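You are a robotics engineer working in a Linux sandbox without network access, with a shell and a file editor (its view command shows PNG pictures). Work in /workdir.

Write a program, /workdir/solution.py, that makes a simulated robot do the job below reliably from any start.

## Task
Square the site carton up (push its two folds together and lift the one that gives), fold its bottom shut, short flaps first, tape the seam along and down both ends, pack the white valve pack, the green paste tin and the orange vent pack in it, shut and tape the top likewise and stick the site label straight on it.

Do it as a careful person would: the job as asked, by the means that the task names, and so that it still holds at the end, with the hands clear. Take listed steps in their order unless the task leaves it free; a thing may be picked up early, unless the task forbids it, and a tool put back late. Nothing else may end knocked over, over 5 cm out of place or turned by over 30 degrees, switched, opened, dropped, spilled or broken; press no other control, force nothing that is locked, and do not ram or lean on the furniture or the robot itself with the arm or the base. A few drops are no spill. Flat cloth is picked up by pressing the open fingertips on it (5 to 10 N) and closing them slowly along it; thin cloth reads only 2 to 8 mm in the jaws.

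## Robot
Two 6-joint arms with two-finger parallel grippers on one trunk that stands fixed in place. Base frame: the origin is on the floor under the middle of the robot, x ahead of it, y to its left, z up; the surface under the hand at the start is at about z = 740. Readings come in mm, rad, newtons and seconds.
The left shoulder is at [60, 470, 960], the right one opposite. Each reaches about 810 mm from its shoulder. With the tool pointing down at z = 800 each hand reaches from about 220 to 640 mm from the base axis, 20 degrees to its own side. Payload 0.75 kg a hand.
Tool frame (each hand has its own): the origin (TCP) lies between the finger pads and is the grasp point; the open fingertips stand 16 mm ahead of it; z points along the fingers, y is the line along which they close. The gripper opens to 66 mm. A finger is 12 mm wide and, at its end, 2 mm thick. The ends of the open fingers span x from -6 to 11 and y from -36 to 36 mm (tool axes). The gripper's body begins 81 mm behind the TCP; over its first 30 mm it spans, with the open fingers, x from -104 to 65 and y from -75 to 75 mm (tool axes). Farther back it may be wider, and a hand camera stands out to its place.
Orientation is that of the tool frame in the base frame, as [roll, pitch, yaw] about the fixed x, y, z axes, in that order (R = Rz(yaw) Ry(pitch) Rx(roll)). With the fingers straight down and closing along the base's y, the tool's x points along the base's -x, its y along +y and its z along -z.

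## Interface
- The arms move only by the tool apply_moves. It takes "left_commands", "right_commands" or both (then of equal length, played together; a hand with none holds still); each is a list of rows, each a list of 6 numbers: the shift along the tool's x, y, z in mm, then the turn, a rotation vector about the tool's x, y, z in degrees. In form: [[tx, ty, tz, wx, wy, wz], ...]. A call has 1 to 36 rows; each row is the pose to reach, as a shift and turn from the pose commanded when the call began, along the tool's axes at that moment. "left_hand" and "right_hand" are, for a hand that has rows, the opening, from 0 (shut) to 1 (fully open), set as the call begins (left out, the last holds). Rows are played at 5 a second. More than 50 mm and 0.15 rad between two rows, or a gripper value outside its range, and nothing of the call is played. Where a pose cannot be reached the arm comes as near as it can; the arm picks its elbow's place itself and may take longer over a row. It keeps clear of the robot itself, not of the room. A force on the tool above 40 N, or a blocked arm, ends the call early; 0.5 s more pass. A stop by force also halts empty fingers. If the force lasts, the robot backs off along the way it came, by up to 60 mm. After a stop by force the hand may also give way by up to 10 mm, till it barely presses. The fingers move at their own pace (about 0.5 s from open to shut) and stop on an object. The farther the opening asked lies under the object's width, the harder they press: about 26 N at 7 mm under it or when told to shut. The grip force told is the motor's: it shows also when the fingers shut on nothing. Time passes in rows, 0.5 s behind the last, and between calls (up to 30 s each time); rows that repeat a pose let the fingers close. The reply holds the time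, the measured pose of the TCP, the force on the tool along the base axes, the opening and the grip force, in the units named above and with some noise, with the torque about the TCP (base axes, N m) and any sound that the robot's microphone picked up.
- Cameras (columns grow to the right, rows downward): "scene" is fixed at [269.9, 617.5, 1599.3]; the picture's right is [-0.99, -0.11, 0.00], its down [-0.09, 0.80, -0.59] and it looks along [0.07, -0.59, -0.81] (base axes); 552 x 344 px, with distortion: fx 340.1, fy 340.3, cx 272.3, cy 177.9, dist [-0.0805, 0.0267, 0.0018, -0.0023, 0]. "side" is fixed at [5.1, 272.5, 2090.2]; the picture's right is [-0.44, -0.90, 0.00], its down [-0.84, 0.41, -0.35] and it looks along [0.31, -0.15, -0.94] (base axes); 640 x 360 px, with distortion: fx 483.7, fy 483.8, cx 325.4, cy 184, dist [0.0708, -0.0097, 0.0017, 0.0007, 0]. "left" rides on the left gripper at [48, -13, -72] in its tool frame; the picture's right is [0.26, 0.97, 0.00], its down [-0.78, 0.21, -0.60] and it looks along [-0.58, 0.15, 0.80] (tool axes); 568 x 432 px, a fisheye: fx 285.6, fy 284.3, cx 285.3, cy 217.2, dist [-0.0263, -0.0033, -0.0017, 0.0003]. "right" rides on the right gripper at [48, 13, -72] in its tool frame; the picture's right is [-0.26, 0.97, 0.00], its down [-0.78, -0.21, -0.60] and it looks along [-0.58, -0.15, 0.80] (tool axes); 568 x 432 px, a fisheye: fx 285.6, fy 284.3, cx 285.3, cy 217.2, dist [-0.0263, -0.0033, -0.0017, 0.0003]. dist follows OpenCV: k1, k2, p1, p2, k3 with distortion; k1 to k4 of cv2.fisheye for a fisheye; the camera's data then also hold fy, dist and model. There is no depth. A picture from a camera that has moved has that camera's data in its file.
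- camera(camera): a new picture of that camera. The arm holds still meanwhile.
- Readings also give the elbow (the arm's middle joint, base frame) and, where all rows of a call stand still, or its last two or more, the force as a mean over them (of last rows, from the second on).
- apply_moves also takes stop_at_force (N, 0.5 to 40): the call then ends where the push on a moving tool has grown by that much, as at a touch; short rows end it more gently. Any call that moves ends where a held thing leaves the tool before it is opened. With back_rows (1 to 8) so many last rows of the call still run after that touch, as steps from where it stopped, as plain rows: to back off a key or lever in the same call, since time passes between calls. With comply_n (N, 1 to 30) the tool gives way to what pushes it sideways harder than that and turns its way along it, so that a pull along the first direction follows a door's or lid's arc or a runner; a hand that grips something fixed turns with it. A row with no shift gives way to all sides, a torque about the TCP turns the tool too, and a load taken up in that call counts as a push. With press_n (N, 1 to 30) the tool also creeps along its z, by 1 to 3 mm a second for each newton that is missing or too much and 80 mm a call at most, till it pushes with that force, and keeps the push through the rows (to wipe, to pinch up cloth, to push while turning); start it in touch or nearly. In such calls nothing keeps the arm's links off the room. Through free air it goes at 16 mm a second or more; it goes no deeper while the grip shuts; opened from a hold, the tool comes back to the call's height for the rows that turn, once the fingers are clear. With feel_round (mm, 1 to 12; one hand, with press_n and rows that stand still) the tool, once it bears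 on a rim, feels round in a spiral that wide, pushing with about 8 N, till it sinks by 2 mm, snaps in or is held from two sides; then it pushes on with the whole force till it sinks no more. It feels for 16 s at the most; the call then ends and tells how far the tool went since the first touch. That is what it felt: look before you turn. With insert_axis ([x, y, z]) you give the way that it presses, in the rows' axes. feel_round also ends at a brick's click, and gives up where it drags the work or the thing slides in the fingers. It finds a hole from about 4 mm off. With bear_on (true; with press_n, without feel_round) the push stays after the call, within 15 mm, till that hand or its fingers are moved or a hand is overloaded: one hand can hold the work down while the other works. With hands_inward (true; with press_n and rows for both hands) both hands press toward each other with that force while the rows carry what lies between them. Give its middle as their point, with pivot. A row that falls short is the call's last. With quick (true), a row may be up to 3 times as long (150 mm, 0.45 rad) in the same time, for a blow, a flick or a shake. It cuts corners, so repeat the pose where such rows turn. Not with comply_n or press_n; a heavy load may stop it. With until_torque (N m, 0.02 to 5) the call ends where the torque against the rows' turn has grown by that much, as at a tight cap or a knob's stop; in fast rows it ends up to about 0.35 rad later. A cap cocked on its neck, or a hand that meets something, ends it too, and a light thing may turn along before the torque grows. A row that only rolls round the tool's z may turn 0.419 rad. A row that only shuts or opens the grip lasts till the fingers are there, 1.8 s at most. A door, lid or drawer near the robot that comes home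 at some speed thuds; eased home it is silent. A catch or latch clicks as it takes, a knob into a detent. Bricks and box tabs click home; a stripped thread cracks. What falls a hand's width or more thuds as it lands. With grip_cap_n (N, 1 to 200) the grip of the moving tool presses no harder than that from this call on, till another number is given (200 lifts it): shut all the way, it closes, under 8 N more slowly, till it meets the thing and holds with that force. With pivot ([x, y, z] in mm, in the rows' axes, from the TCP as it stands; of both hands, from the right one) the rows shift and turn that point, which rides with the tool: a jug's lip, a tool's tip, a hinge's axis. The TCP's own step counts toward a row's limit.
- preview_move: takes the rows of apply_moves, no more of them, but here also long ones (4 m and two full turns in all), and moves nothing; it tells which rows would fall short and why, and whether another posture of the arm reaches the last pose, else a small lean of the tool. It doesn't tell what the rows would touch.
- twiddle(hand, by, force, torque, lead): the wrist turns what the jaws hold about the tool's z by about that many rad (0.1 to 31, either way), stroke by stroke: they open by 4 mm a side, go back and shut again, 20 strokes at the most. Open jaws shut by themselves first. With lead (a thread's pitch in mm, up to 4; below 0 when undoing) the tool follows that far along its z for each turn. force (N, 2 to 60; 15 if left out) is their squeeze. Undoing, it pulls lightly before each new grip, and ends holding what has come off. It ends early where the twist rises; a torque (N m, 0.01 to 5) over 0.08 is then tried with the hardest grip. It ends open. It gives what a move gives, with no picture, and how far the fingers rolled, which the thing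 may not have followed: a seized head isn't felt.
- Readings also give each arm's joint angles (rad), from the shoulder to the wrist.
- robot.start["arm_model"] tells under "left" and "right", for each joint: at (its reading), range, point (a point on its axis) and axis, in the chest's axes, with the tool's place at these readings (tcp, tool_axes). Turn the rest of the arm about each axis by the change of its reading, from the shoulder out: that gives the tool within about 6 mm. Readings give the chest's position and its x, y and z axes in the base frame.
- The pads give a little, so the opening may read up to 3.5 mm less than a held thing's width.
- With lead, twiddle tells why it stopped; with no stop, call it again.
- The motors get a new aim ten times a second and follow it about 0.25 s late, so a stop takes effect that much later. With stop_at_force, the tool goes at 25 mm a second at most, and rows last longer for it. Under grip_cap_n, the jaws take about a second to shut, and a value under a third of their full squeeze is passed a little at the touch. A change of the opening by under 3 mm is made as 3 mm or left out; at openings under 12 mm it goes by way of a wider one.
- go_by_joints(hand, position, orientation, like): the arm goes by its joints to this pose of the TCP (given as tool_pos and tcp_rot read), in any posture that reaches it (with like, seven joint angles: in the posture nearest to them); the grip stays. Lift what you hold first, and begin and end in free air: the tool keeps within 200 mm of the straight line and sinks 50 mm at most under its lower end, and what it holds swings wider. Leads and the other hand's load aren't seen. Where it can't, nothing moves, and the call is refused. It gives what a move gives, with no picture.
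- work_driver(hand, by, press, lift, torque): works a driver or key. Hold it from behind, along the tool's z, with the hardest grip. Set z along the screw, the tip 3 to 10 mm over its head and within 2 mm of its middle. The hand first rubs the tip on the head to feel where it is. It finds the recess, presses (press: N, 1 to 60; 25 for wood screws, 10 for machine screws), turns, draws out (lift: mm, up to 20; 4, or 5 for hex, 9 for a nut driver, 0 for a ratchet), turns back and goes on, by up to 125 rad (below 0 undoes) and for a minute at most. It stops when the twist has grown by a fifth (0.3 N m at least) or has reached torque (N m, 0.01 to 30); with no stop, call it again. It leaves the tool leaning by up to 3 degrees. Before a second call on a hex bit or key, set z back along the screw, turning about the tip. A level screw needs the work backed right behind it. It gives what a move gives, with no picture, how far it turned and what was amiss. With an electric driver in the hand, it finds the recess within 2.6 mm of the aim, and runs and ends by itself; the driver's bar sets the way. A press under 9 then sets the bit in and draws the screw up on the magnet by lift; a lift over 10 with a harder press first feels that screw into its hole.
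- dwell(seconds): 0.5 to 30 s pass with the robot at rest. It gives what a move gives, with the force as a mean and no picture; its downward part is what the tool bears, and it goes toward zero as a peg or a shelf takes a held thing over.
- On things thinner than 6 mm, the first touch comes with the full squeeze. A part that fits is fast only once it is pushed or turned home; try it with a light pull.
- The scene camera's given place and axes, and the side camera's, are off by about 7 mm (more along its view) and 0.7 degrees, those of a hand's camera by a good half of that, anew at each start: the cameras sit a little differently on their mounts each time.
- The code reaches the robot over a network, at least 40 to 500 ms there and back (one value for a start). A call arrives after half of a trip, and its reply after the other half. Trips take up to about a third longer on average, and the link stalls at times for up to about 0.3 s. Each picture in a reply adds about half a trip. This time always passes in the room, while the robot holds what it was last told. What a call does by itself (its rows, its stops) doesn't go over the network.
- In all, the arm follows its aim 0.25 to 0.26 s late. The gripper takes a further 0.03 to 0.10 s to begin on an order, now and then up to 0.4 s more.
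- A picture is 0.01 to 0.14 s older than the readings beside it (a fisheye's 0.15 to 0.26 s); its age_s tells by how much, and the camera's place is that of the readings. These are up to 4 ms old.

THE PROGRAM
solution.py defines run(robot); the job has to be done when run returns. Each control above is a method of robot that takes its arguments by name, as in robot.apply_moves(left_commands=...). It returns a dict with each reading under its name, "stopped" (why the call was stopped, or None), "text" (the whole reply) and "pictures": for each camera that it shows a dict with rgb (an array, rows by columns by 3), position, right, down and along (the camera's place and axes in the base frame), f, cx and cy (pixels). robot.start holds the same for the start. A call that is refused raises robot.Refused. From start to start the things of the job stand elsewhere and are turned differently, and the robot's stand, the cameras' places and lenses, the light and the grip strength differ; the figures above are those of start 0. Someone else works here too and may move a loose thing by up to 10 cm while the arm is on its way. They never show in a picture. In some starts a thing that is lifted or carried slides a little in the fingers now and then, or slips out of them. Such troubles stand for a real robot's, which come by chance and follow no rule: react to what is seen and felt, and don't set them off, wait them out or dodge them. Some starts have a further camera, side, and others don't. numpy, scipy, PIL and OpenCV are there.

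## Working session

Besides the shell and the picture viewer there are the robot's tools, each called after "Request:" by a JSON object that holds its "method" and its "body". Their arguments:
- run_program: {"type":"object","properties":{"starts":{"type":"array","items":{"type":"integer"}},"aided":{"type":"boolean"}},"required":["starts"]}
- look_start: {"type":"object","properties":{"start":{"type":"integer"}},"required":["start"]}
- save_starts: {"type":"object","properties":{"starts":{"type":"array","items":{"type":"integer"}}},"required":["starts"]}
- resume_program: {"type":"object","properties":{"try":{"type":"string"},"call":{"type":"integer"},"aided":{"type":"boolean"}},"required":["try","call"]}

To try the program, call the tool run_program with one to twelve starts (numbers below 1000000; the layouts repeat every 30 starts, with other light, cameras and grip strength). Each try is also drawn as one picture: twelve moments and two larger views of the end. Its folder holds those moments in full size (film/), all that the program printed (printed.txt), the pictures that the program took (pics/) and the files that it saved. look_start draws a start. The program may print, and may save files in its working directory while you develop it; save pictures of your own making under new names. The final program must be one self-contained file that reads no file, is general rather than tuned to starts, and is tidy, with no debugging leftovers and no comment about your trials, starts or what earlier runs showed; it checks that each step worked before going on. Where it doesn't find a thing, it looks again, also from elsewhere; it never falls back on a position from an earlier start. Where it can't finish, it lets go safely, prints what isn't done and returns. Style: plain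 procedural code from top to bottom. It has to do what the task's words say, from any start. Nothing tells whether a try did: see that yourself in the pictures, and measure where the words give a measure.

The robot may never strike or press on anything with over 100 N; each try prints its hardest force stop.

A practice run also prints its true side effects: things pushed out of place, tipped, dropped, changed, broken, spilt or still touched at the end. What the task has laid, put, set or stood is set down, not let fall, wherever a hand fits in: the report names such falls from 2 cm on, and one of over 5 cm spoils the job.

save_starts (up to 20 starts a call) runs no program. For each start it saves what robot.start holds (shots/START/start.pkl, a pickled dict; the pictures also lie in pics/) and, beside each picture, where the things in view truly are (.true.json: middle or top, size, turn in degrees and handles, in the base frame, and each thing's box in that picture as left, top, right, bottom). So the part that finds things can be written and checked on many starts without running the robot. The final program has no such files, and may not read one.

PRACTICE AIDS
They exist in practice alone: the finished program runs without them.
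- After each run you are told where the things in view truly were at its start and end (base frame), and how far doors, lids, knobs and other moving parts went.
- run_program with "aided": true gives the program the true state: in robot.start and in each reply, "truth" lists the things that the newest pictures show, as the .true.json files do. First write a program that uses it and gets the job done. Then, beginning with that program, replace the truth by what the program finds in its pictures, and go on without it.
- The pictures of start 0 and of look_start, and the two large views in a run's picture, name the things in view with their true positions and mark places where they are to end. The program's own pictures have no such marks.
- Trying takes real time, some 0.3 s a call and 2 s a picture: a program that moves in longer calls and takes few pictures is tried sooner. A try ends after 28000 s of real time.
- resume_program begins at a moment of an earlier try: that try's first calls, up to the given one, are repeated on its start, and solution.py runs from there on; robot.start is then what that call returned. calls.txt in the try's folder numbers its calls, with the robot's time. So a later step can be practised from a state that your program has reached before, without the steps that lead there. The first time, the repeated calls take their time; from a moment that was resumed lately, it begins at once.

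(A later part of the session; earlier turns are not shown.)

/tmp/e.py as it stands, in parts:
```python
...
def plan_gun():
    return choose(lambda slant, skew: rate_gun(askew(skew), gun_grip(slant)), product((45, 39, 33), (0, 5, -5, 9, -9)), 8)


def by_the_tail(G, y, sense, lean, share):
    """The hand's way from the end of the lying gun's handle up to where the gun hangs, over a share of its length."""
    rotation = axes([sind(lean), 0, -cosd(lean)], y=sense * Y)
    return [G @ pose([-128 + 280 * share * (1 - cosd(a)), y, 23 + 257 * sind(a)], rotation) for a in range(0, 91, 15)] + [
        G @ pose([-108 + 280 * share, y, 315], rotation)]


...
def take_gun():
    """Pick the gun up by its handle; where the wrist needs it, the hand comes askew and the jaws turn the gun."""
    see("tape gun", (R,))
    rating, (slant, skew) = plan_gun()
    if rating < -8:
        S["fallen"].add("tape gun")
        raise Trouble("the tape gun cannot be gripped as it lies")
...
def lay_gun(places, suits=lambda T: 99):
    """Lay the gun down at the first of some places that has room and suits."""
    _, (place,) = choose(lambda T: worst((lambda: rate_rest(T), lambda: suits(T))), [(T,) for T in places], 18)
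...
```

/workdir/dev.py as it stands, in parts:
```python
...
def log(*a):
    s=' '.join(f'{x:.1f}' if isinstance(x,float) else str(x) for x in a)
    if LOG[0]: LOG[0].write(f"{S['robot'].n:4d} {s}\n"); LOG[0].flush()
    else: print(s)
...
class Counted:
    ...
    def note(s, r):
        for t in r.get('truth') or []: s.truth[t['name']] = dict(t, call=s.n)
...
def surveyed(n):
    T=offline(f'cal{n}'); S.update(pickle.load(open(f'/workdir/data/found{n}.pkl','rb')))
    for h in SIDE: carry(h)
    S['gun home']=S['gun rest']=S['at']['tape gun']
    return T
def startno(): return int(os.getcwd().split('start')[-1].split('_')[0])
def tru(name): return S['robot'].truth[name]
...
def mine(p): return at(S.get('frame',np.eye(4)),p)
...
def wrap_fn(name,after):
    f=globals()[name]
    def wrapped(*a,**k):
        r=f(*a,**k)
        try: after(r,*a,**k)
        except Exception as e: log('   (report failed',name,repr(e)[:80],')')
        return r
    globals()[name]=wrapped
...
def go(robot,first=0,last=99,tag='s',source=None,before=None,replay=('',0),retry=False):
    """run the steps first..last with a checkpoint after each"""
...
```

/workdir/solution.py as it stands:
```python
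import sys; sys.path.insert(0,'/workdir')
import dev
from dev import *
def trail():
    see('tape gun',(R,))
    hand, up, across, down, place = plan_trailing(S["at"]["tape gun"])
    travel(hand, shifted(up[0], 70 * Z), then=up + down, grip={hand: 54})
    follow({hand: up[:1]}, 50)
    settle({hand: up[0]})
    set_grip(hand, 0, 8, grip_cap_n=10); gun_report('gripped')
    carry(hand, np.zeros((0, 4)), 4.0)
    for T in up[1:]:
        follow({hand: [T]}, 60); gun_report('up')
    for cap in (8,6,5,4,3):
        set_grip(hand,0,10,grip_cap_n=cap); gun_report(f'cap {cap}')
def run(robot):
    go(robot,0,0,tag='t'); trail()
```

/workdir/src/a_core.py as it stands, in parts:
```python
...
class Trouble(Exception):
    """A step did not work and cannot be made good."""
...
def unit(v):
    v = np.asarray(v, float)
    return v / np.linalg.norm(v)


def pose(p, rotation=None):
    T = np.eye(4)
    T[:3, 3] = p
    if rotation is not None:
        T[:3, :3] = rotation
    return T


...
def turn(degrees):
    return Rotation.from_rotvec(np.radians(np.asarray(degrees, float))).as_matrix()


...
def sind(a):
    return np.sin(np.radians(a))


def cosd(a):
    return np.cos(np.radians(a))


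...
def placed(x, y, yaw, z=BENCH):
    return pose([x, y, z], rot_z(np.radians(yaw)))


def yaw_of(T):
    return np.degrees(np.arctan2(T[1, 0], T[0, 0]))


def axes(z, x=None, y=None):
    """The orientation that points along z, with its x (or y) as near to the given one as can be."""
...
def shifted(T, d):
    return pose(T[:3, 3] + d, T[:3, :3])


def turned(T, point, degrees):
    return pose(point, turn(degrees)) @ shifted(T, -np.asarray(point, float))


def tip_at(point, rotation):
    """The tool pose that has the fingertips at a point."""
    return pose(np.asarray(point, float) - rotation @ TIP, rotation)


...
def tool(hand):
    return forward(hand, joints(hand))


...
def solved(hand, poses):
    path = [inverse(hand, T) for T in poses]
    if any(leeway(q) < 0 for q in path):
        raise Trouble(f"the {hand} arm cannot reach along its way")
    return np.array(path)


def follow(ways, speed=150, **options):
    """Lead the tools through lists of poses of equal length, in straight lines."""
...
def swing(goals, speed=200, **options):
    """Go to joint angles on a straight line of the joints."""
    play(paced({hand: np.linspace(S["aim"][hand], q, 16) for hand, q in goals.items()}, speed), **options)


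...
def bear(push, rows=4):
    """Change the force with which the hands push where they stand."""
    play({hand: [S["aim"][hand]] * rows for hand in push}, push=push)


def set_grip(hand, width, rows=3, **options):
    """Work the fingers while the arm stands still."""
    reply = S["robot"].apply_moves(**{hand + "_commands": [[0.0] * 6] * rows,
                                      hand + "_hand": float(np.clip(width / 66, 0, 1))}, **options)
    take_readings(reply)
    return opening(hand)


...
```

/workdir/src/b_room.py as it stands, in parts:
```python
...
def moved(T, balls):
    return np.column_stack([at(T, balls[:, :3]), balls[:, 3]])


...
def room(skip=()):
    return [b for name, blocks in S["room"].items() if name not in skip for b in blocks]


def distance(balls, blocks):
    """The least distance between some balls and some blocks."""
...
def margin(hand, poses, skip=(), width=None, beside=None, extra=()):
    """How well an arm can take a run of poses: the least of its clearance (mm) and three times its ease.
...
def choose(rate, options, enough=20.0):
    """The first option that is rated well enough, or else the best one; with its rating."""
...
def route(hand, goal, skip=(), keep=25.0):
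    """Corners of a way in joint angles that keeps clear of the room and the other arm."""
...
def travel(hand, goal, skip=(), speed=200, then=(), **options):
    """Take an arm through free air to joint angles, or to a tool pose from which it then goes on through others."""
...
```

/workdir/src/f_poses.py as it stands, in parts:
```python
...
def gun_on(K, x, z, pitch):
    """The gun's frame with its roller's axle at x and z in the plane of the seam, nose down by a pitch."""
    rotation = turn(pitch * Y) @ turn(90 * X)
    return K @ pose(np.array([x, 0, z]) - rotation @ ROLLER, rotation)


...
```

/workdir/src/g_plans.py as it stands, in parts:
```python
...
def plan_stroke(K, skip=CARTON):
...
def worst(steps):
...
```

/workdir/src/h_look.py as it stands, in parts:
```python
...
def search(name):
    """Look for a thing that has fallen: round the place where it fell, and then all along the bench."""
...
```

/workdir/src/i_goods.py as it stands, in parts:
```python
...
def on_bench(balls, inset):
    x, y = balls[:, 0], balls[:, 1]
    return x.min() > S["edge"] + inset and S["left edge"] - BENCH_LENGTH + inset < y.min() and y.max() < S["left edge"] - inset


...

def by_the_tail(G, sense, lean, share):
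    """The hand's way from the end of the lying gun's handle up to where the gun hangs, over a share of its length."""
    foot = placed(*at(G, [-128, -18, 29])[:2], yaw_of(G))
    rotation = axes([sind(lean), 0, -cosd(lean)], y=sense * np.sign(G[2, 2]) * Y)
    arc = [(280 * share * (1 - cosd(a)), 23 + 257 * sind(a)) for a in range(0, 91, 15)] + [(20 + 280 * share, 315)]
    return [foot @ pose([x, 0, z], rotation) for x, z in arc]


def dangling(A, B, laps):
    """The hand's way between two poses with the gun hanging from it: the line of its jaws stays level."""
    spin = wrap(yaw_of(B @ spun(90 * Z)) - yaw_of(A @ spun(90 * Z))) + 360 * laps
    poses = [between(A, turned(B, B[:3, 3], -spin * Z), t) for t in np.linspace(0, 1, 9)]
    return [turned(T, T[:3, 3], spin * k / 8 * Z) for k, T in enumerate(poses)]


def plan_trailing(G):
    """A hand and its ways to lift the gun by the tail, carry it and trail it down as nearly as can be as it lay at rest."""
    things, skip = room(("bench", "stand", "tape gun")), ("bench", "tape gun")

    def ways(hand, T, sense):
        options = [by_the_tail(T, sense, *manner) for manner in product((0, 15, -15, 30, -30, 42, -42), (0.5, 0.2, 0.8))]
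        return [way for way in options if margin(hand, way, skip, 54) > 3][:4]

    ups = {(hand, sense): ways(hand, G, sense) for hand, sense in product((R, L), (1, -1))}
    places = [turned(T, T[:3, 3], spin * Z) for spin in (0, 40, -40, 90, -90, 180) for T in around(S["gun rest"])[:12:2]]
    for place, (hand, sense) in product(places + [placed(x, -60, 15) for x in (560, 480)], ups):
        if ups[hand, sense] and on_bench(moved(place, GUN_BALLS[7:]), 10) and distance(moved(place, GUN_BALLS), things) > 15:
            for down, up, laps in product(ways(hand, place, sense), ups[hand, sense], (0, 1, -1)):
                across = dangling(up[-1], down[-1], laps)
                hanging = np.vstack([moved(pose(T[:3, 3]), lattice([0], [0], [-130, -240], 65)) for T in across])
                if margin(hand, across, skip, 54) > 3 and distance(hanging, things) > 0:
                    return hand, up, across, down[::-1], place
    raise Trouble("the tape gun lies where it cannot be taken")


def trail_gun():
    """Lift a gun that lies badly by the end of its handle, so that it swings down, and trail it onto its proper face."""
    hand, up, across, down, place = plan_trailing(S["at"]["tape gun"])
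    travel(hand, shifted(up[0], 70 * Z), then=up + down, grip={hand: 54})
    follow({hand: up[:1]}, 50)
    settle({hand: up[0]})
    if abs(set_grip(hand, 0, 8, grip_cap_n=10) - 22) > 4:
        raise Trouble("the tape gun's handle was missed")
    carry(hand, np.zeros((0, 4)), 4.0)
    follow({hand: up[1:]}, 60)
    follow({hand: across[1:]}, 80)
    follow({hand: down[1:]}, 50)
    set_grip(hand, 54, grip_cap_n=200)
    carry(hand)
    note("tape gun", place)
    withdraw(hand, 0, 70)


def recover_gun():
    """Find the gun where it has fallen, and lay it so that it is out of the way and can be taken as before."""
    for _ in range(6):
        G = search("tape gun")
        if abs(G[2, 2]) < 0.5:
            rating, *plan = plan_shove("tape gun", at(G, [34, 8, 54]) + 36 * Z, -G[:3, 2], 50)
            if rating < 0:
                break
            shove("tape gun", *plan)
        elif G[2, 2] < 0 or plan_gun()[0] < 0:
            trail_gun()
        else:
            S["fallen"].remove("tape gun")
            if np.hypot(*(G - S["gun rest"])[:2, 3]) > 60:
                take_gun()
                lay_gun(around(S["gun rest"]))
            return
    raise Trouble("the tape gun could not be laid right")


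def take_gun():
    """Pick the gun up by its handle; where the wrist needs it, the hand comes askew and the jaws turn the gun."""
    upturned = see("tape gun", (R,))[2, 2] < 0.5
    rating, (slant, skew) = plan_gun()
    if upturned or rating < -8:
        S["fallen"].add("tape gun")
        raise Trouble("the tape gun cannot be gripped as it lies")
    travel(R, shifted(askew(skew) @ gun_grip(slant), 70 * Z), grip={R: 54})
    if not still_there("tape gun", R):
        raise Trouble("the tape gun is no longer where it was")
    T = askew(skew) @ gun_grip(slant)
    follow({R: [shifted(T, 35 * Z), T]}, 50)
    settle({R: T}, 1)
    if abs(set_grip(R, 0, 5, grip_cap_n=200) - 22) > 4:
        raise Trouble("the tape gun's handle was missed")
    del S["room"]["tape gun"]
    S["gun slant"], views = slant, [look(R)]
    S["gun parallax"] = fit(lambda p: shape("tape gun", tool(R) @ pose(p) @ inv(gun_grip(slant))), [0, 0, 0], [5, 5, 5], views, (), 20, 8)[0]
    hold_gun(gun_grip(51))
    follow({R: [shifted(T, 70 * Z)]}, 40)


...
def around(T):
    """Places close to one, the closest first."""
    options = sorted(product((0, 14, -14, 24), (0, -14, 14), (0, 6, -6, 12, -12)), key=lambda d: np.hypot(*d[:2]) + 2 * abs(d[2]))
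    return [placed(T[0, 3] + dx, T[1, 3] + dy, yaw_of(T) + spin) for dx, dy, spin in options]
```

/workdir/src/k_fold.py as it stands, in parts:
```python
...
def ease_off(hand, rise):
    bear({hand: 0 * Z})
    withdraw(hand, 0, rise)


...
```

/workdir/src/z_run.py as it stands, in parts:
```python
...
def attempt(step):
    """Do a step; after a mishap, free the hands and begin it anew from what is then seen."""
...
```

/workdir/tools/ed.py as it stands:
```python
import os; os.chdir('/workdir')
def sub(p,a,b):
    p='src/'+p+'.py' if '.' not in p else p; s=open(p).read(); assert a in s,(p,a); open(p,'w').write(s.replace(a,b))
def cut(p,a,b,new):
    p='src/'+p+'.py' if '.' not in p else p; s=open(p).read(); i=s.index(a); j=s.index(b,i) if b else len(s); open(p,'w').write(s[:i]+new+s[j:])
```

```bash
cd /workdir; python3 - <<'E'
import sys; sys.path.insert(0,'tools')
from ed import *
cut('i_goods','def by_the_tail(','def dangling(','''def by_the_tail(G, sense, lean, stride, unlean):
    """The hand's way from the end of the lying gun's handle up to where the gun hangs, a stride nearer to its nose."""
    foot = placed(*at(G, [-115, -18, 29])[:2], yaw_of(G))
    arc = [(share * stride, z, lean) for share, z in ((0, 23), (0, 110), (0, 193), (0.37, 240), (0.82, 272), (1, 325))]
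    return [foot @ pose([x, 0, z], axes([sind(a), 0, -cosd(a)], y=sense * np.sign(G[2, 2]) * Y))
            for x, z, a in arc + [(stride, 325, lean - unlean)]]


''')
cut('i_goods','    def ways(hand, T, sense):','    places = [turned(T','''    def ways(hand, T, sense, strides, unlean):
        options = [by_the_tail(T, sense, *manner, unlean) for manner in product((0, 15, -15, 30, -30, 42, -42), strides)]
        return [way for way in options if margin(hand, way, skip, 54) > 3][:4]

    ups = {(hand, sense): ways(hand, G, sense, (150, 60, 220), 0) for hand, sense in product((R, L), (1, -1))}
''')
sub('i_goods','product(ways(hand, place, sense), ups','product(ways(hand, place, sense, (150,), 25), ups')
sub('i_goods','''    follow({hand: across[1:]}, 80)
''','''    follow({hand: across[1:]}, 80)
    set_grip(hand, 0, 8, grip_cap_n=200)  # held firmly, the gun leans with the hand, and does not come down on end
''')
E
cat > /tmp/cov.py <<'E'
import sys; sys.path.insert(0,'/workdir')
from dev import *
rng=np.random.default_rng(1); ok=0; N=0
for n in (0,2,8,13,21,25):
    surveyed(n); S.update(pickle.load(open(f'/tmp/dry{n}_11.pkl','rb'))); S['aim']={h:PARKED for h in SIDE}
    for k in range(8):
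        G=placed(rng.uniform(430,640),rng.uniform(-650,-350),rng.uniform(-180,180))@GUN_LIES[rng.integers(2)]
        if distance(moved(G,GUN_BALLS),room(('bench','stand','tape gun')))<0: continue
        note('tape gun',G); t=time.time(); N+=1
        try: h,u,a,d,p=plan_trailing(G); r=f"{h} to {p[:2,3].round()} {yaw_of(p):.0f}"; ok+=1
        except Trouble: r='NONE'
        print(n,G[:2,3].round(),round(yaw_of(G)),round(G[2,2]),r,'%.0fs'%(time.time()-t),end=' | ')
print(ok,N)
E
python3 /tmp/cov.py
```

```text
0 [ 495. -523.] 118 -1 right to [ 448. -545.] 5 0s | 0 [ 516. -485.] -170 -1 right to [ 448. -545.] 5 0s | 0 [ 543. -551.] 104 -1 right to [ 448. -545.] 5 0s | 0 [ 494. -514.] -132 1 right to [ 448. -545.] 5 0s | 0 [ 473. -571.] 90 1 right to [ 448. -545.] 5 0s | 0 [ 489. -504.] 173 -1 right to [ 448. -545.] 5 0s | 2 [ 464. -359.] 6 1 right to [ 518. -645.] 15 0s | 2 [ 561. -417.] 41 1 right to [ 518. -645.] 15 0s | 2 [ 623. -638.] 10 -1 right to [ 504. -631.] 15 0s | 2 [ 443. -458.] 127 1 right to [ 518. -645.] 15 0s | 2 [ 555. -572.] 122 -1 right to [ 518. -645.] 15 0s | 2 [ 537. -424.] -127 -1 right to [ 518. -645.] 15 0s | 2 [ 602. -445.] 103 -1 right to [ 518. -645.] 15 0s | 2 [ 598. -593.] -151 1 right to [ 518. -645.] 15 0s | 8 [ 488. -648.] 52 1 right to [ 582. -570.] 5 0s | 8 [ 564. -408.] 167 1 right to [ 582. -570.] 5 0s | 8 [ 462. -505.] 142 -1 right to [ 582. -570.] 5 0s | 8 [ 554. -643.] 62 1 right to [ 582. -570.] 5 0s | 8 [ 623. -402.] 139 1 right to [ 596. -570.] 95 0s | 8 [ 482. -419.] -104 -1 right to [ 582. -570.] 5 0s | 13 [ 605. -631.] 117 1 right to [ 572. -670.] 105 0s | 13 [ 509. -555.] 69 1 right to [ 558. -656.] 15 0s | 13 [ 468. -531.] -178 -1 right to [ 558. -656.] 15 0s | 13 [ 518. -618.] 48 1 right to [ 558. -656.] 15 0s | 13 [ 510.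 -432.] 55 1 right to [ 558. -656.] 15 0s | 13 [ 612. -460.] 112 1 right to [ 572. -670.] 105 0s | 13 [ 502. -487.] -109 -1 right to [ 558. -656.] 15 0s | 13 [ 481. -573.] -154 -1 right to [ 558. -656.] 15 0s | 21 [ 509. -524.] 59 1 right to [ 570. -695.] 105 0s | 21 [ 526. -474.] 122 -1 right to [ 570. -695.] 105 0s | 21 [ 507. -515.] -48 -1 right to [ 570. -695.] 105 0s | 21 [ 453. -589.] -78 1 right to [ 570. -695.] 105 0s | 21 [ 496. -477.] 170 1 right to [ 570. -695.] 105 0s | 21 [ 593. -413.] 93 -1 right to [ 570. -695.] 105 0s | 25 [ 446. -503.] -103 1 right to [ 470. -645.] 15 0s | 25 [ 536. -414.] -74 1 right to [ 470. -645.] 15 0s | 25 [ 591. -492.] -126 1 right to [ 470. -645.] 15 0s | 25 [ 514. -561.] 125 -1 right to [ 470. -645.] 15 0s | 25 [ 456. -430.] -112 -1 right to [ 470. -645.] 15 0s | 25 [ 479. -398.] -40 1 right to [ 470. -645.] 15 0s | 25 [ 635. -462.] 70 -1 right to [ 470. -645.] 15 0s | 25 [ 495. -531.] 159 -1 right to [ 470. -645.] 15 0s | 42 42
```

```bash
cd /workdir; cat > tools/droptest.py <<'E'
import sys; sys.path.insert(0,'/workdir')
import dev
from dev import *
def run(robot):
    go(robot,0,3,tag='t',retry=True); rng=np.random.default_rng(startno()+SEED)
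    def a_search(r,name):
        t=tru('blue tape gun'); log('FOUND',at(r,29*Z).round(),round(yaw_of(r)),r[2,:3].round(2),'true',mine(t['centre']).round(),t['yaw'],t['tilt'],'handle z',t['handles'][0][2],'age',S['robot'].n-t['call'])
    wrap_fn('search',a_search); wrap_fn('trail_gun',lambda r:log('trailed to',S['at']['tape gun'][:2,3].round(),round(yaw_of(S['at']['tape gun'])))); wrap_fn('shove',lambda r,n,h,p:log('shoved',h))
    def step():
        if S['mishaps']: return
        K=S['carton']['K']; take_gun(); back=rng.random()<0.35
        goal=solved(R,[(gun_on(K,-152,115,28) if back else gun_on(K,152,20,plan_stroke(K)[1][0]))@S['in hand'][2]])[0]
        w=route(R,goal); qs=np.vstack([np.linspace(a,b,20)[1:] for a,b in zip(w,w[1:])]); f=rng.uniform(.2,.6) if back else rng.uniform(.4,1); k=int(f*len(qs))
        for q in list(w[1:1+k//19])+[qs[k]]: swing({R:q},120)
        log('DROP',back,round(f,2),(tool(R)@inv(S['in hand'][2]))[:3,3].round())
        set_grip(R,60,6); set_grip(R,0,4); raise Trouble('test drop')
    for i in range(3):
        try: attempt(step)
        except Trouble: break
        if S['fallen']: t=tru('blue tape gun'); log('NOT RECOVERED',t['centre'],t['yaw'],t['tilt'],t['handles'],'age',S['robot'].n-t['call']); break
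        log('RECOVERED')
E
(cat tools/droptest.py; echo "SEED=0") > solution.py
```

```text
(no output)
```

Request:
{"method": "run_program", "body": {"starts": [2,4,13,17,21], "aided": true}}

```text
start 2: the program ran to its end; ended at 949 s after 414 calls; force stops 0; side effects: none; picture: runs/086_start2/film.png
truly, at the start (base frame, mm): site carton middle [440.0, -182.0, 742.0], turned -64.0 degrees; white valve pack middle [422.0, 49.0, 759.0], turned -157.0 degrees; site carton inside top [400.0, -202.0, 818.0], turned -64.0 degrees; green paste tin middle [297.0, 72.0, 758.0], turned 47.0 degrees; orange vent pack middle [311.0, 218.0, 756.0], turned 43.0 degrees; site label middle [556.0, 100.0, 815.0], turned -59.0 degrees; site carton left bottom flap middle [348.0, -188.0, 748.0], turned to 0.0 degrees (shut 90.0, open 0.0); site carton left wall middle [425.0, -150.0, 748.0], turned to 2.0 degrees (shut 90.0, open 0.0); site carton front bottom flap middle [361.0, -221.0, 742.0], turned to 0.0 degrees (shut 90.0, open 0.0); site carton left top flap middle [501.0, -113.0, 748.0], turned to 0.0 degrees (shut 90.0, open 0.0); site carton front top flap middle [520.0, -142.0, 742.0], turned to 0.0 degrees (shut 90.0, open 0.0); site carton back bottom flap middle [427.0, -356.0, 751.0], turned to 0.0 degrees (shut 90.0, open 0.0); site carton back wall middle [507.0, -316.0, 751.0], turned to 178.0 degrees (shut 90.0, open 0.0); label feeder middle [578.0, 113.0, 777.0], turned -59.0 degrees; site carton back top flap middle [586.0, -277.0, 751.0], turned to 0.0 degrees (shut 90.0, open 0.0); blue tape gun middle [469.0, -557.0, 769.0], turned 29.0 degrees
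truly, at the end (base frame, mm): site carton middle [339.0, -200.0, 866.0], turned -30.0 degrees; white valve pack middle [420.0, 187.0, 759.0], turned -157.0 degrees; site carton inside top [378.0, -134.0, 911.0], turned -30.0 degrees; green paste tin middle [378.0, 285.0, 758.0], turned 96.0 degrees; orange vent pack middle [311.0, 218.0, 756.0], turned 43.0 degrees; site label middle [556.0, 100.0, 815.0], turned -59.0 degrees; site carton front bottom flap middle [339.0, -200.0, 955.0], turned to 0.0 degrees (shut 90.0, open 0.0); site carton right bottom flap middle [486.0, -199.0, 951.0], turned to -0.0 degrees (shut 90.0, open 0.0); site carton right wall middle [486.0, -199.0, 866.0], turned to 78.5 degrees (shut 90.0, open 0.0)
truly, parts that move: site carton left bottom flap turns from 90 (shut) to 0 (open) degrees: 0 at the start, 0 to 0 on the way, 0 at the end; site carton left wall turns from 90 (shut) to 0 (open) degrees: 2 at the start, 2 to 135 on the way, 78.5 at the end; site carton front bottom flap turns from 90 (shut) to 0 (open) degrees: 0 at the start, 0 to 0 on the way, 0 at the end; site carton left top flap turns from 90 (shut) to 0 (open) degrees: 0 at the start, 0 to 0 on the way, 0 at the end; site carton front top flap turns from 90 (shut) to 0 (open) degrees: 0 at the start, 0 to 0.1 on the way, 0.1 at the end; site carton back bottom flap turns from 90 (shut) to 0 (open) degrees: 0 at the start, 0 to 0.5 on the way, 0.5 at the end; site carton back wall turns from 90 (shut) to 0 (open) degrees: 178 at the start, 45 to 178 on the way, 101.5 at the end; site carton back top flap turns from 90 (shut) to 0 (open) degrees: 0 at the start, 0 to 3.7 on the way, 1.4 at the end

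start 4: the program ran to its end; ended at 636 s after 313 calls; force stops 1, the hardest at 40 N; side effects: none; picture: runs/086_start4/film.png
truly, at the start (base frame, mm): site carton middle [415.0, -75.0, 742.0], turned -90.0 degrees; white valve pack middle [558.0, 272.0, 759.0], turned -89.0 degrees; site carton inside top [370.0, -75.0, 818.0], turned -90.0 degrees; green paste tin middle [315.0, 92.0, 758.0], turned 2.0 degrees; orange vent pack middle [402.0, 265.0, 756.0], turned -163.0 degrees; site label middle [530.0, 150.0, 815.0], turned -90.0 degrees; label feeder middle [556.0, 150.0, 777.0], turned -90.0 degrees; site carton left bottom flap middle [330.0, -40.0, 748.0], turned to 0.0 degrees (shut 90.0, open 0.0); site carton front bottom flap middle [326.0, -75.0, 742.0], turned to 0.0 degrees (shut 90.0, open 0.0); site carton back bottom flap middle [326.0, -225.0, 751.0], turned to 0.0 degrees (shut 90.0, open 0.0); site carton left wall middle [415.0, -40.0, 748.0], turned to 2.0 degrees (shut 90.0, open 0.0); site carton right bottom flap middle [330.0, -260.0, 744.0], turned to -0.0 degrees (shut 90.0, open 0.0); site carton back wall middle [415.0, -225.0, 751.0], turned to 178.0 degrees (shut 90.0, open 0.0); site carton right wall middle [415.0, -260.0, 744.0], turned to 2.0 degrees (shut 90.0, open 0.0); site carton left top flap middle [500.0, -40.0, 748.0], turned to 0.0 degrees (shut 90.0, open 0.0); site carton front top flap middle [504.0, -75.0, 742.0], turned to 0.0 degrees (shut 90.0, open 0.0)
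truly, at the end (base frame, mm): site carton middle [306.0, -172.0, 866.0], turned -32.0 degrees; white valve pack middle [558.0, 272.0, 759.0], turned -89.0 degrees; site carton inside top [346.0, -107.0, 911.0], turned -32.0 degrees; green paste tin middle [298.0, 222.0, 758.0], turned 2.0 degrees; orange vent pack middle [402.0, 265.0, 756.0], turned -163.0 degrees; site label middle [530.0, 150.0, 815.0], turned -90.0 degrees; site carton front bottom flap middle [306.0, -172.0, 955.0], turned to 0.0 degrees (shut 90.0, open 0.0); site carton right bottom flap middle [453.0, -175.0, 951.0], turned to 0.0 degrees (shut 90.0, open 0.0); site carton right wall middle [453.0, -175.0, 866.0], turned to 78.7 degrees (shut 90.0, open 0.0)
truly, parts that move: site carton left bottom flap turns from 90 (shut) to 0 (open) degrees: 0 at the start, 0 to 0 on the way, -0 at the end; site carton front bottom flap turns from 90 (shut) to 0 (open) degrees: 0 at the start, 0 to 0 on the way, 0 at the end; site carton back bottom flap turns from 90 (shut) to 0 (open) degrees: 0 at the start, 0 to 0.2 on the way, 0.2 at the end; site carton left wall turns from 90 (shut) to 0 (open) degrees: 2 at the start, 2 to 135 on the way, 78.7 at the end; site carton right bottom flap turns from 90 (shut) to 0 (open) degrees: -0 at the start, -0 to -0 on the way, 0 at the end; site carton back wall turns from 90 (shut) to 0 (open) degrees: 178 at the start, 45 to 178 on the way, 101.3 at the end; site carton right wall turns from 90 (shut) to 0 (open) degrees: 2 at the start, 2 to 135 on the way, 78.7 at the end; site carton left top flap turns from 90 (shut) to 0 (open) degrees: 0 at the start, 0 to 0 on the way, 0 at the end

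start 13: the program ran to its end; ended at 559 s after 267 calls; force stops 0; side effects: none; picture: runs/086_start13/film.png
truly, at the start (base frame, mm): site carton middle [500.0, -203.0, 742.0], turned -62.0 degrees; white valve pack middle [391.0, -10.0, 759.0], turned -180.0 degrees; site carton inside top [460.0, -224.0, 818.0], turned -62.0 degrees; green paste tin middle [395.0, 219.0, 758.0], turned 18.0 degrees; orange vent pack middle [404.0, 119.0, 756.0], turned -120.0 degrees; site label middle [505.0, 40.0, 815.0], turned -104.0 degrees; site carton front bottom flap middle [421.0, -244.0, 742.0], turned to 0.0 degrees (shut 90.0, open 0.0); site carton left bottom flap middle [408.0, -212.0, 748.0], turned to 0.0 degrees (shut 90.0, open 0.0); site carton back bottom flap middle [491.0, -377.0, 751.0], turned to 0.0 degrees (shut 90.0, open 0.0); label feeder middle [530.0, 34.0, 777.0], turned -104.0 degrees; site carton left wall middle [483.0, -172.0, 748.0], turned to 2.0 degrees (shut 90.0, open 0.0); site carton back wall middle [570.0, -335.0, 751.0], turned to 178.0 degrees (shut 90.0, open 0.0); site carton left top flap middle [558.0, -132.0, 748.0], turned to 0.0 degrees (shut 90.0, open 0.0); site carton front top flap middle [578.0, -161.0, 742.0], turned to 0.0 degrees (shut 90.0, open 0.0); site carton back top flap middle [648.0, -294.0, 751.0], turned to 0.0 degrees (shut 90.0, open 0.0); blue tape gun middle [573.0, -595.0, 769.0], turned 33.0 degrees
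truly, at the end (base frame, mm): site carton middle [355.0, -206.0, 866.0], turned -31.0 degrees; white valve pack middle [517.0, 176.0, 759.0], turned -180.0 degrees; site carton inside top [394.0, -140.0, 911.0], turned -31.0 degrees; green paste tin middle [395.0, 219.0, 758.0], turned 18.0 degrees; orange vent pack middle [404.0, 119.0, 756.0], turned -120.0 degrees; site label middle [505.0, 40.0, 815.0], turned -104.0 degrees; site carton front bottom flap middle [355.0, -206.0, 955.0], turned to 0.0 degrees (shut 90.0, open 0.0); site carton right bottom flap middle [498.0, -203.0, 951.0], turned to -0.0 degrees (shut 90.0, open 0.0); site carton right wall middle [498.0, -203.0, 866.0], turned to 82.8 degrees (shut 90.0, open 0.0)
truly, parts that move: site carton front bottom flap turns from 90 (shut) to 0 (open) degrees: 0 at the start, 0 to 0 on the way, 0 at the end; site carton left bottom flap turns from 90 (shut) to 0 (open) degrees: 0 at the start, 0 to 0 on the way, 0 at the end; site carton back bottom flap turns from 90 (shut) to 0 (open) degrees: 0 at the start, 0 to 0.6 on the way, 0.6 at the end; site carton left wall turns from 90 (shut) to 0 (open) degrees: 2 at the start, 2 to 135 on the way, 82.8 at the end; site carton back wall turns from 90 (shut) to 0 (open) degrees: 178 at the start, 45 to 178 on the way, 97.2 at the end; site carton left top flap turns from 90 (shut) to 0 (open) degrees: 0 at the start, 0 to 0.1 on the way, 0.1 at the end; site carton front top flap turns from 90 (shut) to 0 (open) degrees: 0 at the start, 0 to 0.1 on the way, 0 at the end; site carton back top flap turns from 90 (shut) to 0 (open) degrees: 0 at the start, 0 to 2.9 on the way, 1.3 at the end

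start 17: the program ran to its end; ended at 769 s after 372 calls; force stops 0; side effects: none; picture: runs/086_start17/film.png
truly, at the start (base frame, mm): white valve pack middle [378.0, 62.0, 759.0], turned 140.0 degrees; site carton inside top [420.0, -125.0, 818.0], turned -90.0 degrees; green paste tin middle [420.0, 254.0, 758.0], turned -157.0 degrees; orange vent pack middle [485.0, 51.0, 756.0], turned 91.0 degrees; site label middle [580.0, 100.0, 815.0], turned -90.0 degrees; site carton left bottom flap middle [380.0, -90.0, 748.0], turned to 0.0 degrees (shut 90.0, open 0.0); site carton front bottom flap middle [376.0, -125.0, 742.0], turned to 0.0 degrees (shut 90.0, open 0.0); site carton left wall middle [465.0, -90.0, 748.0], turned to 2.0 degrees (shut 90.0, open 0.0); site carton back bottom flap middle [376.0, -275.0, 751.0], turned to 0.0 degrees (shut 90.0, open 0.0); site carton right bottom flap middle [380.0, -310.0, 744.0], turned to -0.0 degrees (shut 90.0, open 0.0); site carton back wall middle [465.0, -275.0, 751.0], turned to 178.0 degrees (shut 90.0, open 0.0); site carton left top flap middle [550.0, -90.0, 748.0], turned to 0.0 degrees (shut 90.0, open 0.0); site carton front top flap middle [554.0, -125.0, 742.0], turned to 0.0 degrees (shut 90.0, open 0.0); site carton right wall middle [465.0, -310.0, 744.0], turned to 2.0 degrees (shut 90.0, open 0.0); site carton back top flap middle [554.0, -275.0, 751.0], turned to 0.0 degrees (shut 90.0, open 0.0); site carton right top flap middle [550.0, -310.0, 744.0], turned to -0.0 degrees (shut 90.0, open 0.0)
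truly, at the end (base frame, mm): site carton middle [346.0, -193.0, 866.0], turned -31.0 degrees; white valve pack middle [335.0, 197.0, 759.0], turned 89.0 degrees; site carton inside top [386.0, -127.0, 911.0], turned -31.0 degrees; green paste tin middle [420.0, 254.0, 758.0], turned -157.0 degrees; orange vent pack middle [485.0, 51.0, 756.0], turned 91.0 degrees; site label middle [580.0, 100.0, 815.0], turned -90.0 degrees; site carton front bottom flap middle [346.0, -192.0, 955.0], turned to 0.3 degrees (shut 90.0, open 0.0); site carton right bottom flap middle [493.0, -192.0, 951.0], turned to 0.0 degrees (shut 90.0, open 0.0); site carton right wall middle [493.0, -192.0, 866.0], turned to 79.3 degrees (shut 90.0, open 0.0)
truly, parts that move: site carton left bottom flap turns from 90 (shut) to 0 (open) degrees: 0 at the start, 0 to 0 on the way, 0 at the end; site carton front bottom flap turns from 90 (shut) to 0 (open) degrees: 0 at the start, 0 to 0.3 on the way, 0.3 at the end; site carton left wall turns from 90 (shut) to 0 (open) degrees: 2 at the start, 2 to 135 on the way, 79.3 at the end; site carton back bottom flap turns from 90 (shut) to 0 (open) degrees: 0 at the start, 0 to 0.6 on the way, 0.6 at the end; site carton right bottom flap turns from 90 (shut) to 0 (open) degrees: -0 at the start, -0 to -0 on the way, 0 at the end; site carton back wall turns from 90 (shut) to 0 (open) degrees: 178 at the start, 45 to 178 on the way, 100.7 at the end; site carton left top flap turns from 90 (shut) to 0 (open) degrees: 0 at the start, 0 to 0 on the way, 0 at the end; site carton front top flap turns from 90 (shut) to 0 (open) degrees: 0 at the start, 0 to 0.6 on the way, 0.6 at the end

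start 21: the program ran to its end; ended at 904 s after 435 calls; force stops 0; side effects: none; picture: runs/086_start21/film.png
truly, at the start (base frame, mm): white valve pack middle [362.0, 57.0, 759.0], turned -162.0 degrees; site carton inside top [525.0, -214.0, 818.0], turned -90.0 degrees; green paste tin middle [528.0, 188.0, 758.0], turned 128.0 degrees; orange vent pack middle [380.0, -46.0, 756.0], turned -35.0 degrees; site label middle [482.0, 15.0, 815.0], turned -89.0 degrees; label feeder middle [508.0, 16.0, 777.0], turned -89.0 degrees; site carton left bottom flap middle [485.0, -179.0, 748.0], turned to 0.0 degrees (shut 90.0, open 0.0); site carton front bottom flap middle [481.0, -214.0, 742.0], turned to 0.0 degrees (shut 90.0, open 0.0); site carton back bottom flap middle [482.0, -364.0, 751.0], turned to 0.0 degrees (shut 90.0, open 0.0); site carton left wall middle [570.0, -179.0, 748.0], turned to 2.0 degrees (shut 90.0, open 0.0); site carton back wall middle [571.0, -364.0, 751.0], turned to 178.0 degrees (shut 90.0, open 0.0); site carton left top flap middle [655.0, -178.0, 748.0], turned to 0.0 degrees (shut 90.0, open 0.0); site carton front top flap middle [659.0, -213.0, 742.0], turned to 0.0 degrees (shut 90.0, open 0.0); site carton back top flap middle [660.0, -363.0, 751.0], turned to 0.0 degrees (shut 90.0, open 0.0)
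truly, at the end (base frame, mm): site carton middle [365.0, -224.0, 866.0], turned -35.0 degrees; white valve pack middle [372.0, 122.0, 759.0], turned -163.0 degrees; site carton inside top [410.0, -162.0, 911.0], turned -35.0 degrees; green paste tin middle [528.0, 188.0, 758.0], turned 128.0 degrees; orange vent pack middle [352.0, 199.0, 756.0], turned 14.0 degrees; site label middle [482.0, 15.0, 815.0], turned -89.0 degrees; site carton front bottom flap middle [366.0, -224.0, 955.0], turned to 0.2 degrees (shut 90.0, open 0.0); site carton right bottom flap middle [512.0, -236.0, 951.0], turned to -0.0 degrees (shut 90.0, open 0.0); site carton right wall middle [512.0, -236.0, 866.0], turned to 78.7 degrees (shut 90.0, open 0.0); site carton front top flap middle [366.0, -224.0, 778.0], turned to 0.7 degrees (shut 90.0, open 0.0)
truly, parts that move: site carton left bottom flap turns from 90 (shut) to 0 (open) degrees: 0 at the start, 0 to 0 on the way, 0 at the end; site carton front bottom flap turns from 90 (shut) to 0 (open) degrees: 0 at the start, 0 to 0.2 on the way, 0.2 at the end; site carton back bottom flap turns from 90 (shut) to 0 (open) degrees: 0 at the start, 0 to 0 on the way, 0 at the end; site carton left wall turns from 90 (shut) to 0 (open) degrees: 2 at the start, 2 to 135 on the way, 78.7 at the end; site carton back wall turns from 90 (shut) to 0 (open) degrees: 178 at the start, 45 to 178 on the way, 101.3 at the end; site carton left top flap turns from 90 (shut) to 0 (open) degrees: 0 at the start, 0 to 0 on the way, 0 at the end; site carton front top flap turns from 90 (shut) to 0 (open) degrees: 0 at the start, 0 to 0.7 on the way, 0.7 at the end; site carton back top flap turns from 90 (shut) to 0 (open) degrees: 0 at the start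, 0 to 0.2 on the way, 0.2 at the end
```

```bash
cd /workdir; for d in runs/086_*; do echo "--- $d"; grep "DROP\|FOUND\|RECOV\|Mishap\|trailed\|shoved\|FAILED\|While" $d/log.txt | grep -v "test drop" | cut -c1-150; done
```

```text
--- runs/086_start13
 202 DROP False 0.9 [ 617. -275. 1015.]
 227 FOUND [ 774. -363.  769.] 92 [0. 0. 1.] true [ 775. -364.  769.] 92.0 0 handle z 769.0 age 0
 227 Mishap: the tape gun lies where it cannot be taken
 244 FOUND [ 772. -363.  769.] 93 [0. 0. 1.] true [ 775. -364.  769.] 92.0 0 handle z 769.0 age 0
 244 Mishap: the tape gun lies where it cannot be taken
 260 FOUND [ 772. -363.  769.] 93 [0. 0. 1.] true [ 775. -364.  769.] 92.0 0 handle z 769.0 age 0
 260 Mishap: the tape gun lies where it cannot be taken
 267 NOT RECOVERED [773.0, -372.0, 769.0] 92.0 0 [[793.0, -465.0, 769.0]] age 1
--- runs/086_start17
 261 DROP False 0.5 [ 679. -371. 1001.]
 280 FOUND [ 627. -542.  762.] 123 [ 0.   0.1 -1. ] true [ 628. -545.  768.] 124.0 174 handle z 761.0 age 0
 290 trailed to [ 476. -620.] 5
 299 FOUND [ 481. -621.  769.] 6 [0. 0. 1.] true [ 482. -622.  769.] 5.0 0 handle z 769.0 age 0
 299 RECOVERED
 315 DROP False 0.6 [ 631. -331.  975.]
 333 FOUND [ 711. -324.  769.] 102 [0. 0. 1.] true [ 715. -325.  769.] 102.0 0 handle z 769.0 age 0
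 333 Mishap: the tape gun lies where it cannot be taken
 349 FOUND [ 711. -324.  769.] 102 [0. 0. 1.] true [ 715. -325.  769.] 102.0 0 handle z 769.0 age 0
 349 Mishap: the tape gun lies where it cannot be taken
 365 FOUND [ 711. -324.  769.] 102 [0. 0. 1.] true [ 715. -325.  769.] 102.0 0 handle z 769.0 age 0
 365 Mishap: the tape gun lies where it cannot be taken
 372 NOT RECOVERED [711.0, -332.0, 769.0] 102.0 0 [[746.0, -420.0, 769.0]] age 1
--- runs/086_start2
 191 DROP True 0.3 [ 523. -342. 1109.]
 210 FOUND [ 442. -346.  762.] 43 [ 0.   0.1 -1. ] true [ 438. -348.  767.] 44.0 176 handle z 761.0 age 0
 222 trailed to [ 518. -645.] 15
 231 FOUND [ 517. -651.  769.] 15 [0. 0. 1.] true [ 517. -652.  769.] 16.0 0 handle z 769.0 age 0
 231 RECOVERED
 246 DROP False 0.5 [ 607. -405.  938.]
 264 FOUND [ 550. -410.  789.] 91 [ 0.4 -0.9  0. ] true [ 552. -413.  789.] 91.0 90 handle z 772.0 age 0
 269 shoved right
 278 FOUND [ 587. -412.  789.] 78 [ 0.4 -0.9  0. ] true [ 589. -414.  789.] 78.0 90 handle z 772.0 age 0
 283 shoved right
 292 FOUND [ 624. -421.  789.] 65 [ 0.4 -0.9  0. ] true [ 625. -422.  789.] 65.0 90 handle z 772.0 age 0
 297 shoved right
 306 FOUND [ 648. -432.  789.] 56 [ 0.4 -0.9  0. ] true [ 649. -433.  789.] 56.0 90 handle z 772.0 age 0
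 313 shoved right
 322 FOUND [ 673. -455.  789.] 51 [ 0.4 -0.9  0. ] true [ 668. -452.  794.] 50.0 67 handle z 777.0 age 0
 329 shoved right
 338 FOUND [ 672. -461.  789.] 61 [ 0.4 -0.9  0. ] true [ 672. -462.  789.] 61.0 90 handle z 772.0 age 0
 343 shoved right
 343 Mishap: the tape gun could not be laid right
 359 FOUND [ 672. -461.  789.] 61 [ 0.4 -0.9  0. ] true [ 673. -462.  789.] 61.0 90 handle z 772.0 age 0
 366 shoved right
 375 FOUND [ 701. -479.  789.] 52 [ 0.4 -0.9  0. ] true [ 696. -477.  794.] 50.0 62 handle z 777.0 age 0
 382 shoved right
 391 FOUND [ 754. -529.  762.] 40 [ 0.   0.1 -1. ] true [ 722. -493.  792.] 48.0 53 handle z 777.0 age 0
 391 Mishap: the tape gun lies where it cannot be taken
 407 FOUND [ 753. -527.  762.] 41 [ 0.   0.1 -1. ] true [ 722. -493.  792.] 48.0 53 handle z 777.0 age 0
 407 Mishap: the tape gun lies where it cannot be taken
 414 NOT RECOVERED [728.0, -485.0, 792.0] 48.0 53 [[674.0, -562.0, 777.0]] age 1
--- runs/086_start21
 364 DROP False 0.8 [ 620. -324.  994.]
 383 FOUND [ 681. -526.  789.] 103 [ 0.4 -0.9  0. ] true [ 684. -527.  789.] 103.0 90 handle z 772.0 age 0
 387 shoved right
 396 FOUND [ 701. -506.  769.] 106 [0. 0. 1.] true [ 706. -507.  769.] 106.0 0 handle z 769.0 age 0
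 396 Mishap: the tape gun lies where it cannot be taken
 412 FOUND [ 701. -506.  769.] 106 [0. 0. 1.] true [ 706. -507.  769.] 106.0 0 handle z 769.0 age 0
 412 Mishap: the tape gun lies where it cannot be taken
 428 FOUND [ 701. -506.  769.] 106 [0. 0. 1.] true [ 706. -507.  769.] 106.0 0 handle z 769.0 age 0
 428 Mishap: the tape gun lies where it cannot be taken
 435 NOT RECOVERED [706.0, -507.0, 769.0] 106.0 0 [[748.0, -592.0, 769.0]] age 1
--- runs/086_start4
 183 DROP False 0.7 [ 588. -329.  980.]
 202 FOUND [ 606. -288.  769.] 105 [0. 0. 1.] true [ 610. -289.  769.] 105.0 0 handle z 769.0 age 0
 217 Mishap: stopped in row 3 (right hand): the force on the tool passed its limit at 40 N (the readings are from after the stop); the commanded pose 
 230 RECOVERED
 242 DROP False 0.5 [ 665. -325.  956.]
 260 FOUND [ 621. -323.  789.] 106 [ 0.4 -0.9  0. ] true [ 623. -325.  789.] 106.0 90 handle z 772.0 age 0
 267 shoved right
 276 FOUND [ 658. -315.  789.] 94 [ 0.4 -0.9  0. ] true [ 660. -317.  789.] 94.0 90 handle z 772.0 age 0
 281 shoved right
 290 FOUND [ 745. -328.  762.] 72 [ 0.   0.1 -1. ] true [ 697. -316.  792.] 81.0 53 handle z 777.0 age 0
 290 Mishap: the tape gun lies where it cannot be taken
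 306 FOUND [ 743. -327.  762.] 73 [ 0.   0.1 -1. ] true [ 697. -316.  792.] 81.0 53 handle z 777.0 age 0
 306 Mishap: the tape gun lies where it cannot be taken
 313 NOT RECOVERED [701.0, -311.0, 792.0] 81.0 53 [[698.0, -405.0, 777.0]] age 1
```

```bash
cd /workdir; grep -A1 " 217 Mishap" runs/086_start4/log.txt | tail -1; awk '$1>=208 && $1<=218' runs/086_start4/trace.txt; python3 - <<'E'
import sys; sys.path.insert(0,'tools')
from ed import *
sub('i_goods','''                    return hand, up, across, down[::-1], place
    raise Trouble("the tape gun lies where it cannot be taken")


def trail_gun():
    """Lift a gun that lies badly by the end of its handle, so that it swings down, and trail it onto its proper face."""
    hand, up, across, down, place = plan_trailing(S["at"]["tape gun"])
''','''                    return hand, up, across, down[::-1], place
    return None


def trail_gun(hand, up, across, down, place):
    """Lift a gun that lies badly by the end of its handle, so that it swings down, and trail it onto its proper face."""
''')
cut('i_goods','def recover_gun(','def take_gun(','''def draw_gun(G):
    """Press on the top of the gun's roll and draw it into the open; a gun that stands on edge is tipped over by that."""
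    lies, things = abs(G[2, 2]) > 0.5, room(("bench", "stand", "tape gun", "leaflet"))
    top = at(G, [34, 8, 29]) + (25 if lies else 55) * Z
    inward = unit(([S["edge"] + 180, -480, 0] - top) * [1, 1, 0])
    if lies:
        pulls = [by * turn(aside * Z) @ inward for by in (140, 90, 50) for aside in (0, 30, -30, 60, -60)]
    else:
        pulls = sorted((75 * G[:3, 2], -75 * G[:3, 2]), key=lambda pull: -pull @ inward)

    def poses(pull, hand, tilt):
        way = unit((top - SHOULDER[hand][:3, 3]) * [1, 1, 0])
        T = tip_at(top + 8 * unit(pull) + 5 * sind(tilt) * Z, axes(way * sind(tilt) - Z * cosd(tilt), x=-way))
        return [shifted(T, 40 * Z), T, shifted(T, pull / 2), shifted(T, pull)]

    def rate(pull, hand, tilt):
        balls = moved(shifted(G, pull), GUN_BALLS)
        return worst((lambda: distance(balls, things) if on_bench(balls[7:], 0) else -99,
                      lambda: margin(hand, poses(pull, hand, tilt), ("bench", "tape gun"), 24)))

    rating, (pull, hand, tilt) = choose(rate, product(pulls, (R, L), (20, 35, 48)), 10)
    if rating < 0:
        raise Trouble("the tape gun lies where it cannot be taken")
    above, on, *drawn = poses(pull, hand, tilt)
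    travel(hand, above, then=drawn, grip={hand: 24})
    follow({hand: [on]}, 40, push={hand: 0 * Z})
    bear({hand: -8 * Z})
    follow({hand: drawn[:1]}, 40, push={hand: -8 * Z})
    follow({hand: drawn[1:]}, 40, push={hand: -8 * Z})
    ease_off(hand, 50)


def recover_gun():
    """Find the gun where it has fallen, and lay it so that it is out of the way and can be taken as before."""
    for _ in range(6):
        G = search("tape gun")
        if G[2, 2] > 0.5 and plan_gun()[0] >= 0:
            S["fallen"].remove("tape gun")
            if np.hypot(*(G - S["gun rest"])[:2, 3]) > 60:
                take_gun()
                lay_gun(around(S["gun rest"]))
            return
        plan = abs(G[2, 2]) > 0.5 and plan_trailing(G)
        if plan:
            trail_gun(*plan)
        else:
            draw_gun(G)
    raise Trouble("the tape gun could not be laid right")


''')
E
sed -i "s/wrap_fn('trail_gun',lambda r:/wrap_fn('trail_gun',lambda r,*a:/; s/wrap_fn('shove',lambda r,n,h,p:log('shoved',h))/wrap_fn('draw_gun',lambda r,G:log('drawn'))/" tools/droptest.py; (cat tools/droptest.py; echo "SEED=0") > solution.py; sed -i 's/^        try: h,u,a,d,p=plan_trailing(G).*/        try: draw_gun(G); r="ok"; ok+=1/; s/rng.uniform(430,640),rng.uniform(-650,-350),rng.uniform(-180,180))@GUN_LIES\[rng.integers(2)\]/rng.uniform(680,790),rng.uniform(-550,-250),rng.uniform(70,110))@GUN_LIES[rng.integers(3)]/; s/^rng=/import dev\nfor f in "travel follow bear ease_off".split(): setattr(dev,f,lambda *a,**k:0)\nrng=/; s/range(8)/range(16)/' /tmp/cov.py; python3 /tmp/cov.py
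```

```text
 217    AT travel:160 < lay_gun:311 < recover_gun:247 < gather:70 < attempt:78
208 camera still_there:57 right 
209 apply_ take_gun:263  R10 [ 651. -333.  778.] F[-13.  -1.   8.] w53.6 
210 apply_ take_gun:264  R1 [ 639. -335.  752.] F[ 1. -0.  9.] w53.3 
211 apply_ take_gun:264  R1 [ 646. -336.  769.] F[-30.  -2.   8.] w53.6 
212 apply_ take_gun:264  R1 [ 640. -335.  752.] F[-11.  -3.   7.] w53.3 
213 apply_ take_gun:265  R5 [ 640. -334.  753.] F[ 1. -2.  7.] w22.6 
214 dwell take_gun:268  
215 camera take_gun:268 right 
216 apply_ take_gun:271  R12 [ 642. -331.  812.] F[  3.  -0. -11.] w21.8 
217 apply_ travel:160  R8 [ 635. -339.  790.] F[-13.  -1.  -1.] w21.8 
218 camera attempt:84 scene 
0 [ 725. -385.] 71 0 NONE 0s | 0 [ 713. -414.] 75 -1 NONE 0s | 0 [ 760. -388.] 81 0 NONE 0s | 0 [ 749. -317.] 95 1 NONE 0s | 0 [ 781. -538.] 91 0 ok 0s | 0 [ 745. -472.] 104 -1 NONE 0s | 0 [ 736. -324.] 76 -1 NONE 0s | 0 [ 768. -493.] 73 1 ok 0s | 2 [ 710. -548.] 96 -1 ok 0s | 2 [ 697. -405.] 106 0 ok 0s | 8 [ 708. -321.] 98 0 ok 0s | 8 [ 721. -424.] 97 1 ok 0s | 8 [ 730. -374.] 104 0 ok 0s | 8 [ 720. -415.] 85 0 ok 0s | 8 [ 692. -489.] 81 1 ok 0s | 8 [ 714. -377.] 109 1 ok 0s | 8 [ 765. -313.] 100 0 ok 0s | 8 [ 688. -403.] 79 1 ok 0s | 8 [ 724. -461.] 104 0 ok 0s | 8 [ 694. -330.] 78 0 ok 0s | 8 [ 706. -298.] 86 -1 ok 0s | 8 [ 714. -431.] 108 -1 ok 0s | 13 [ 702. -254.] 100 0 ok 0s | 13 [ 711. -326.] 88 0 ok 0s | 13 [ 703. -278.] 71 0 ok 0s | 13 [ 712. -315.] 80 -1 ok 0s | 13 [ 688. -261.] 92 -1 ok 0s | 13 [ 738. -367.] 71 0 ok 0s | 13 [ 701. -348.] 93 -1 ok 0s | 21 [ 709. -464.] 74 0 ok 0s | 21 [ 690. -261.] 100 0 ok 0s | 25 [ 684. -308.] 101 -1 ok 0s | 25 [ 683. -530.] 109 1 ok 0s | 25 [ 751. -266.] 84 0 ok 0s | 25 [ 687. -500.] 81 0 ok 0s | 25 [ 689. -468.] 93 1 ok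 0s | 25 [ 709. -465.] 103 0 ok 0s | 31 37
```

```bash
cd /workdir; python3 - <<'E'
import sys; sys.path.insert(0,'tools')
from ed import *
sub('i_goods','''    for _ in range(6):
        G = search("tape gun")
        if G[2, 2] > 0.5 and plan_gun()[0] >= 0:''','''    for needed in (8, 8, 8, 4, 0, 0, -4):
        G = search("tape gun")
        if G[2, 2] > 0.5 and plan_gun()[0] >= needed:''')
E
```

```text
(no output)
```

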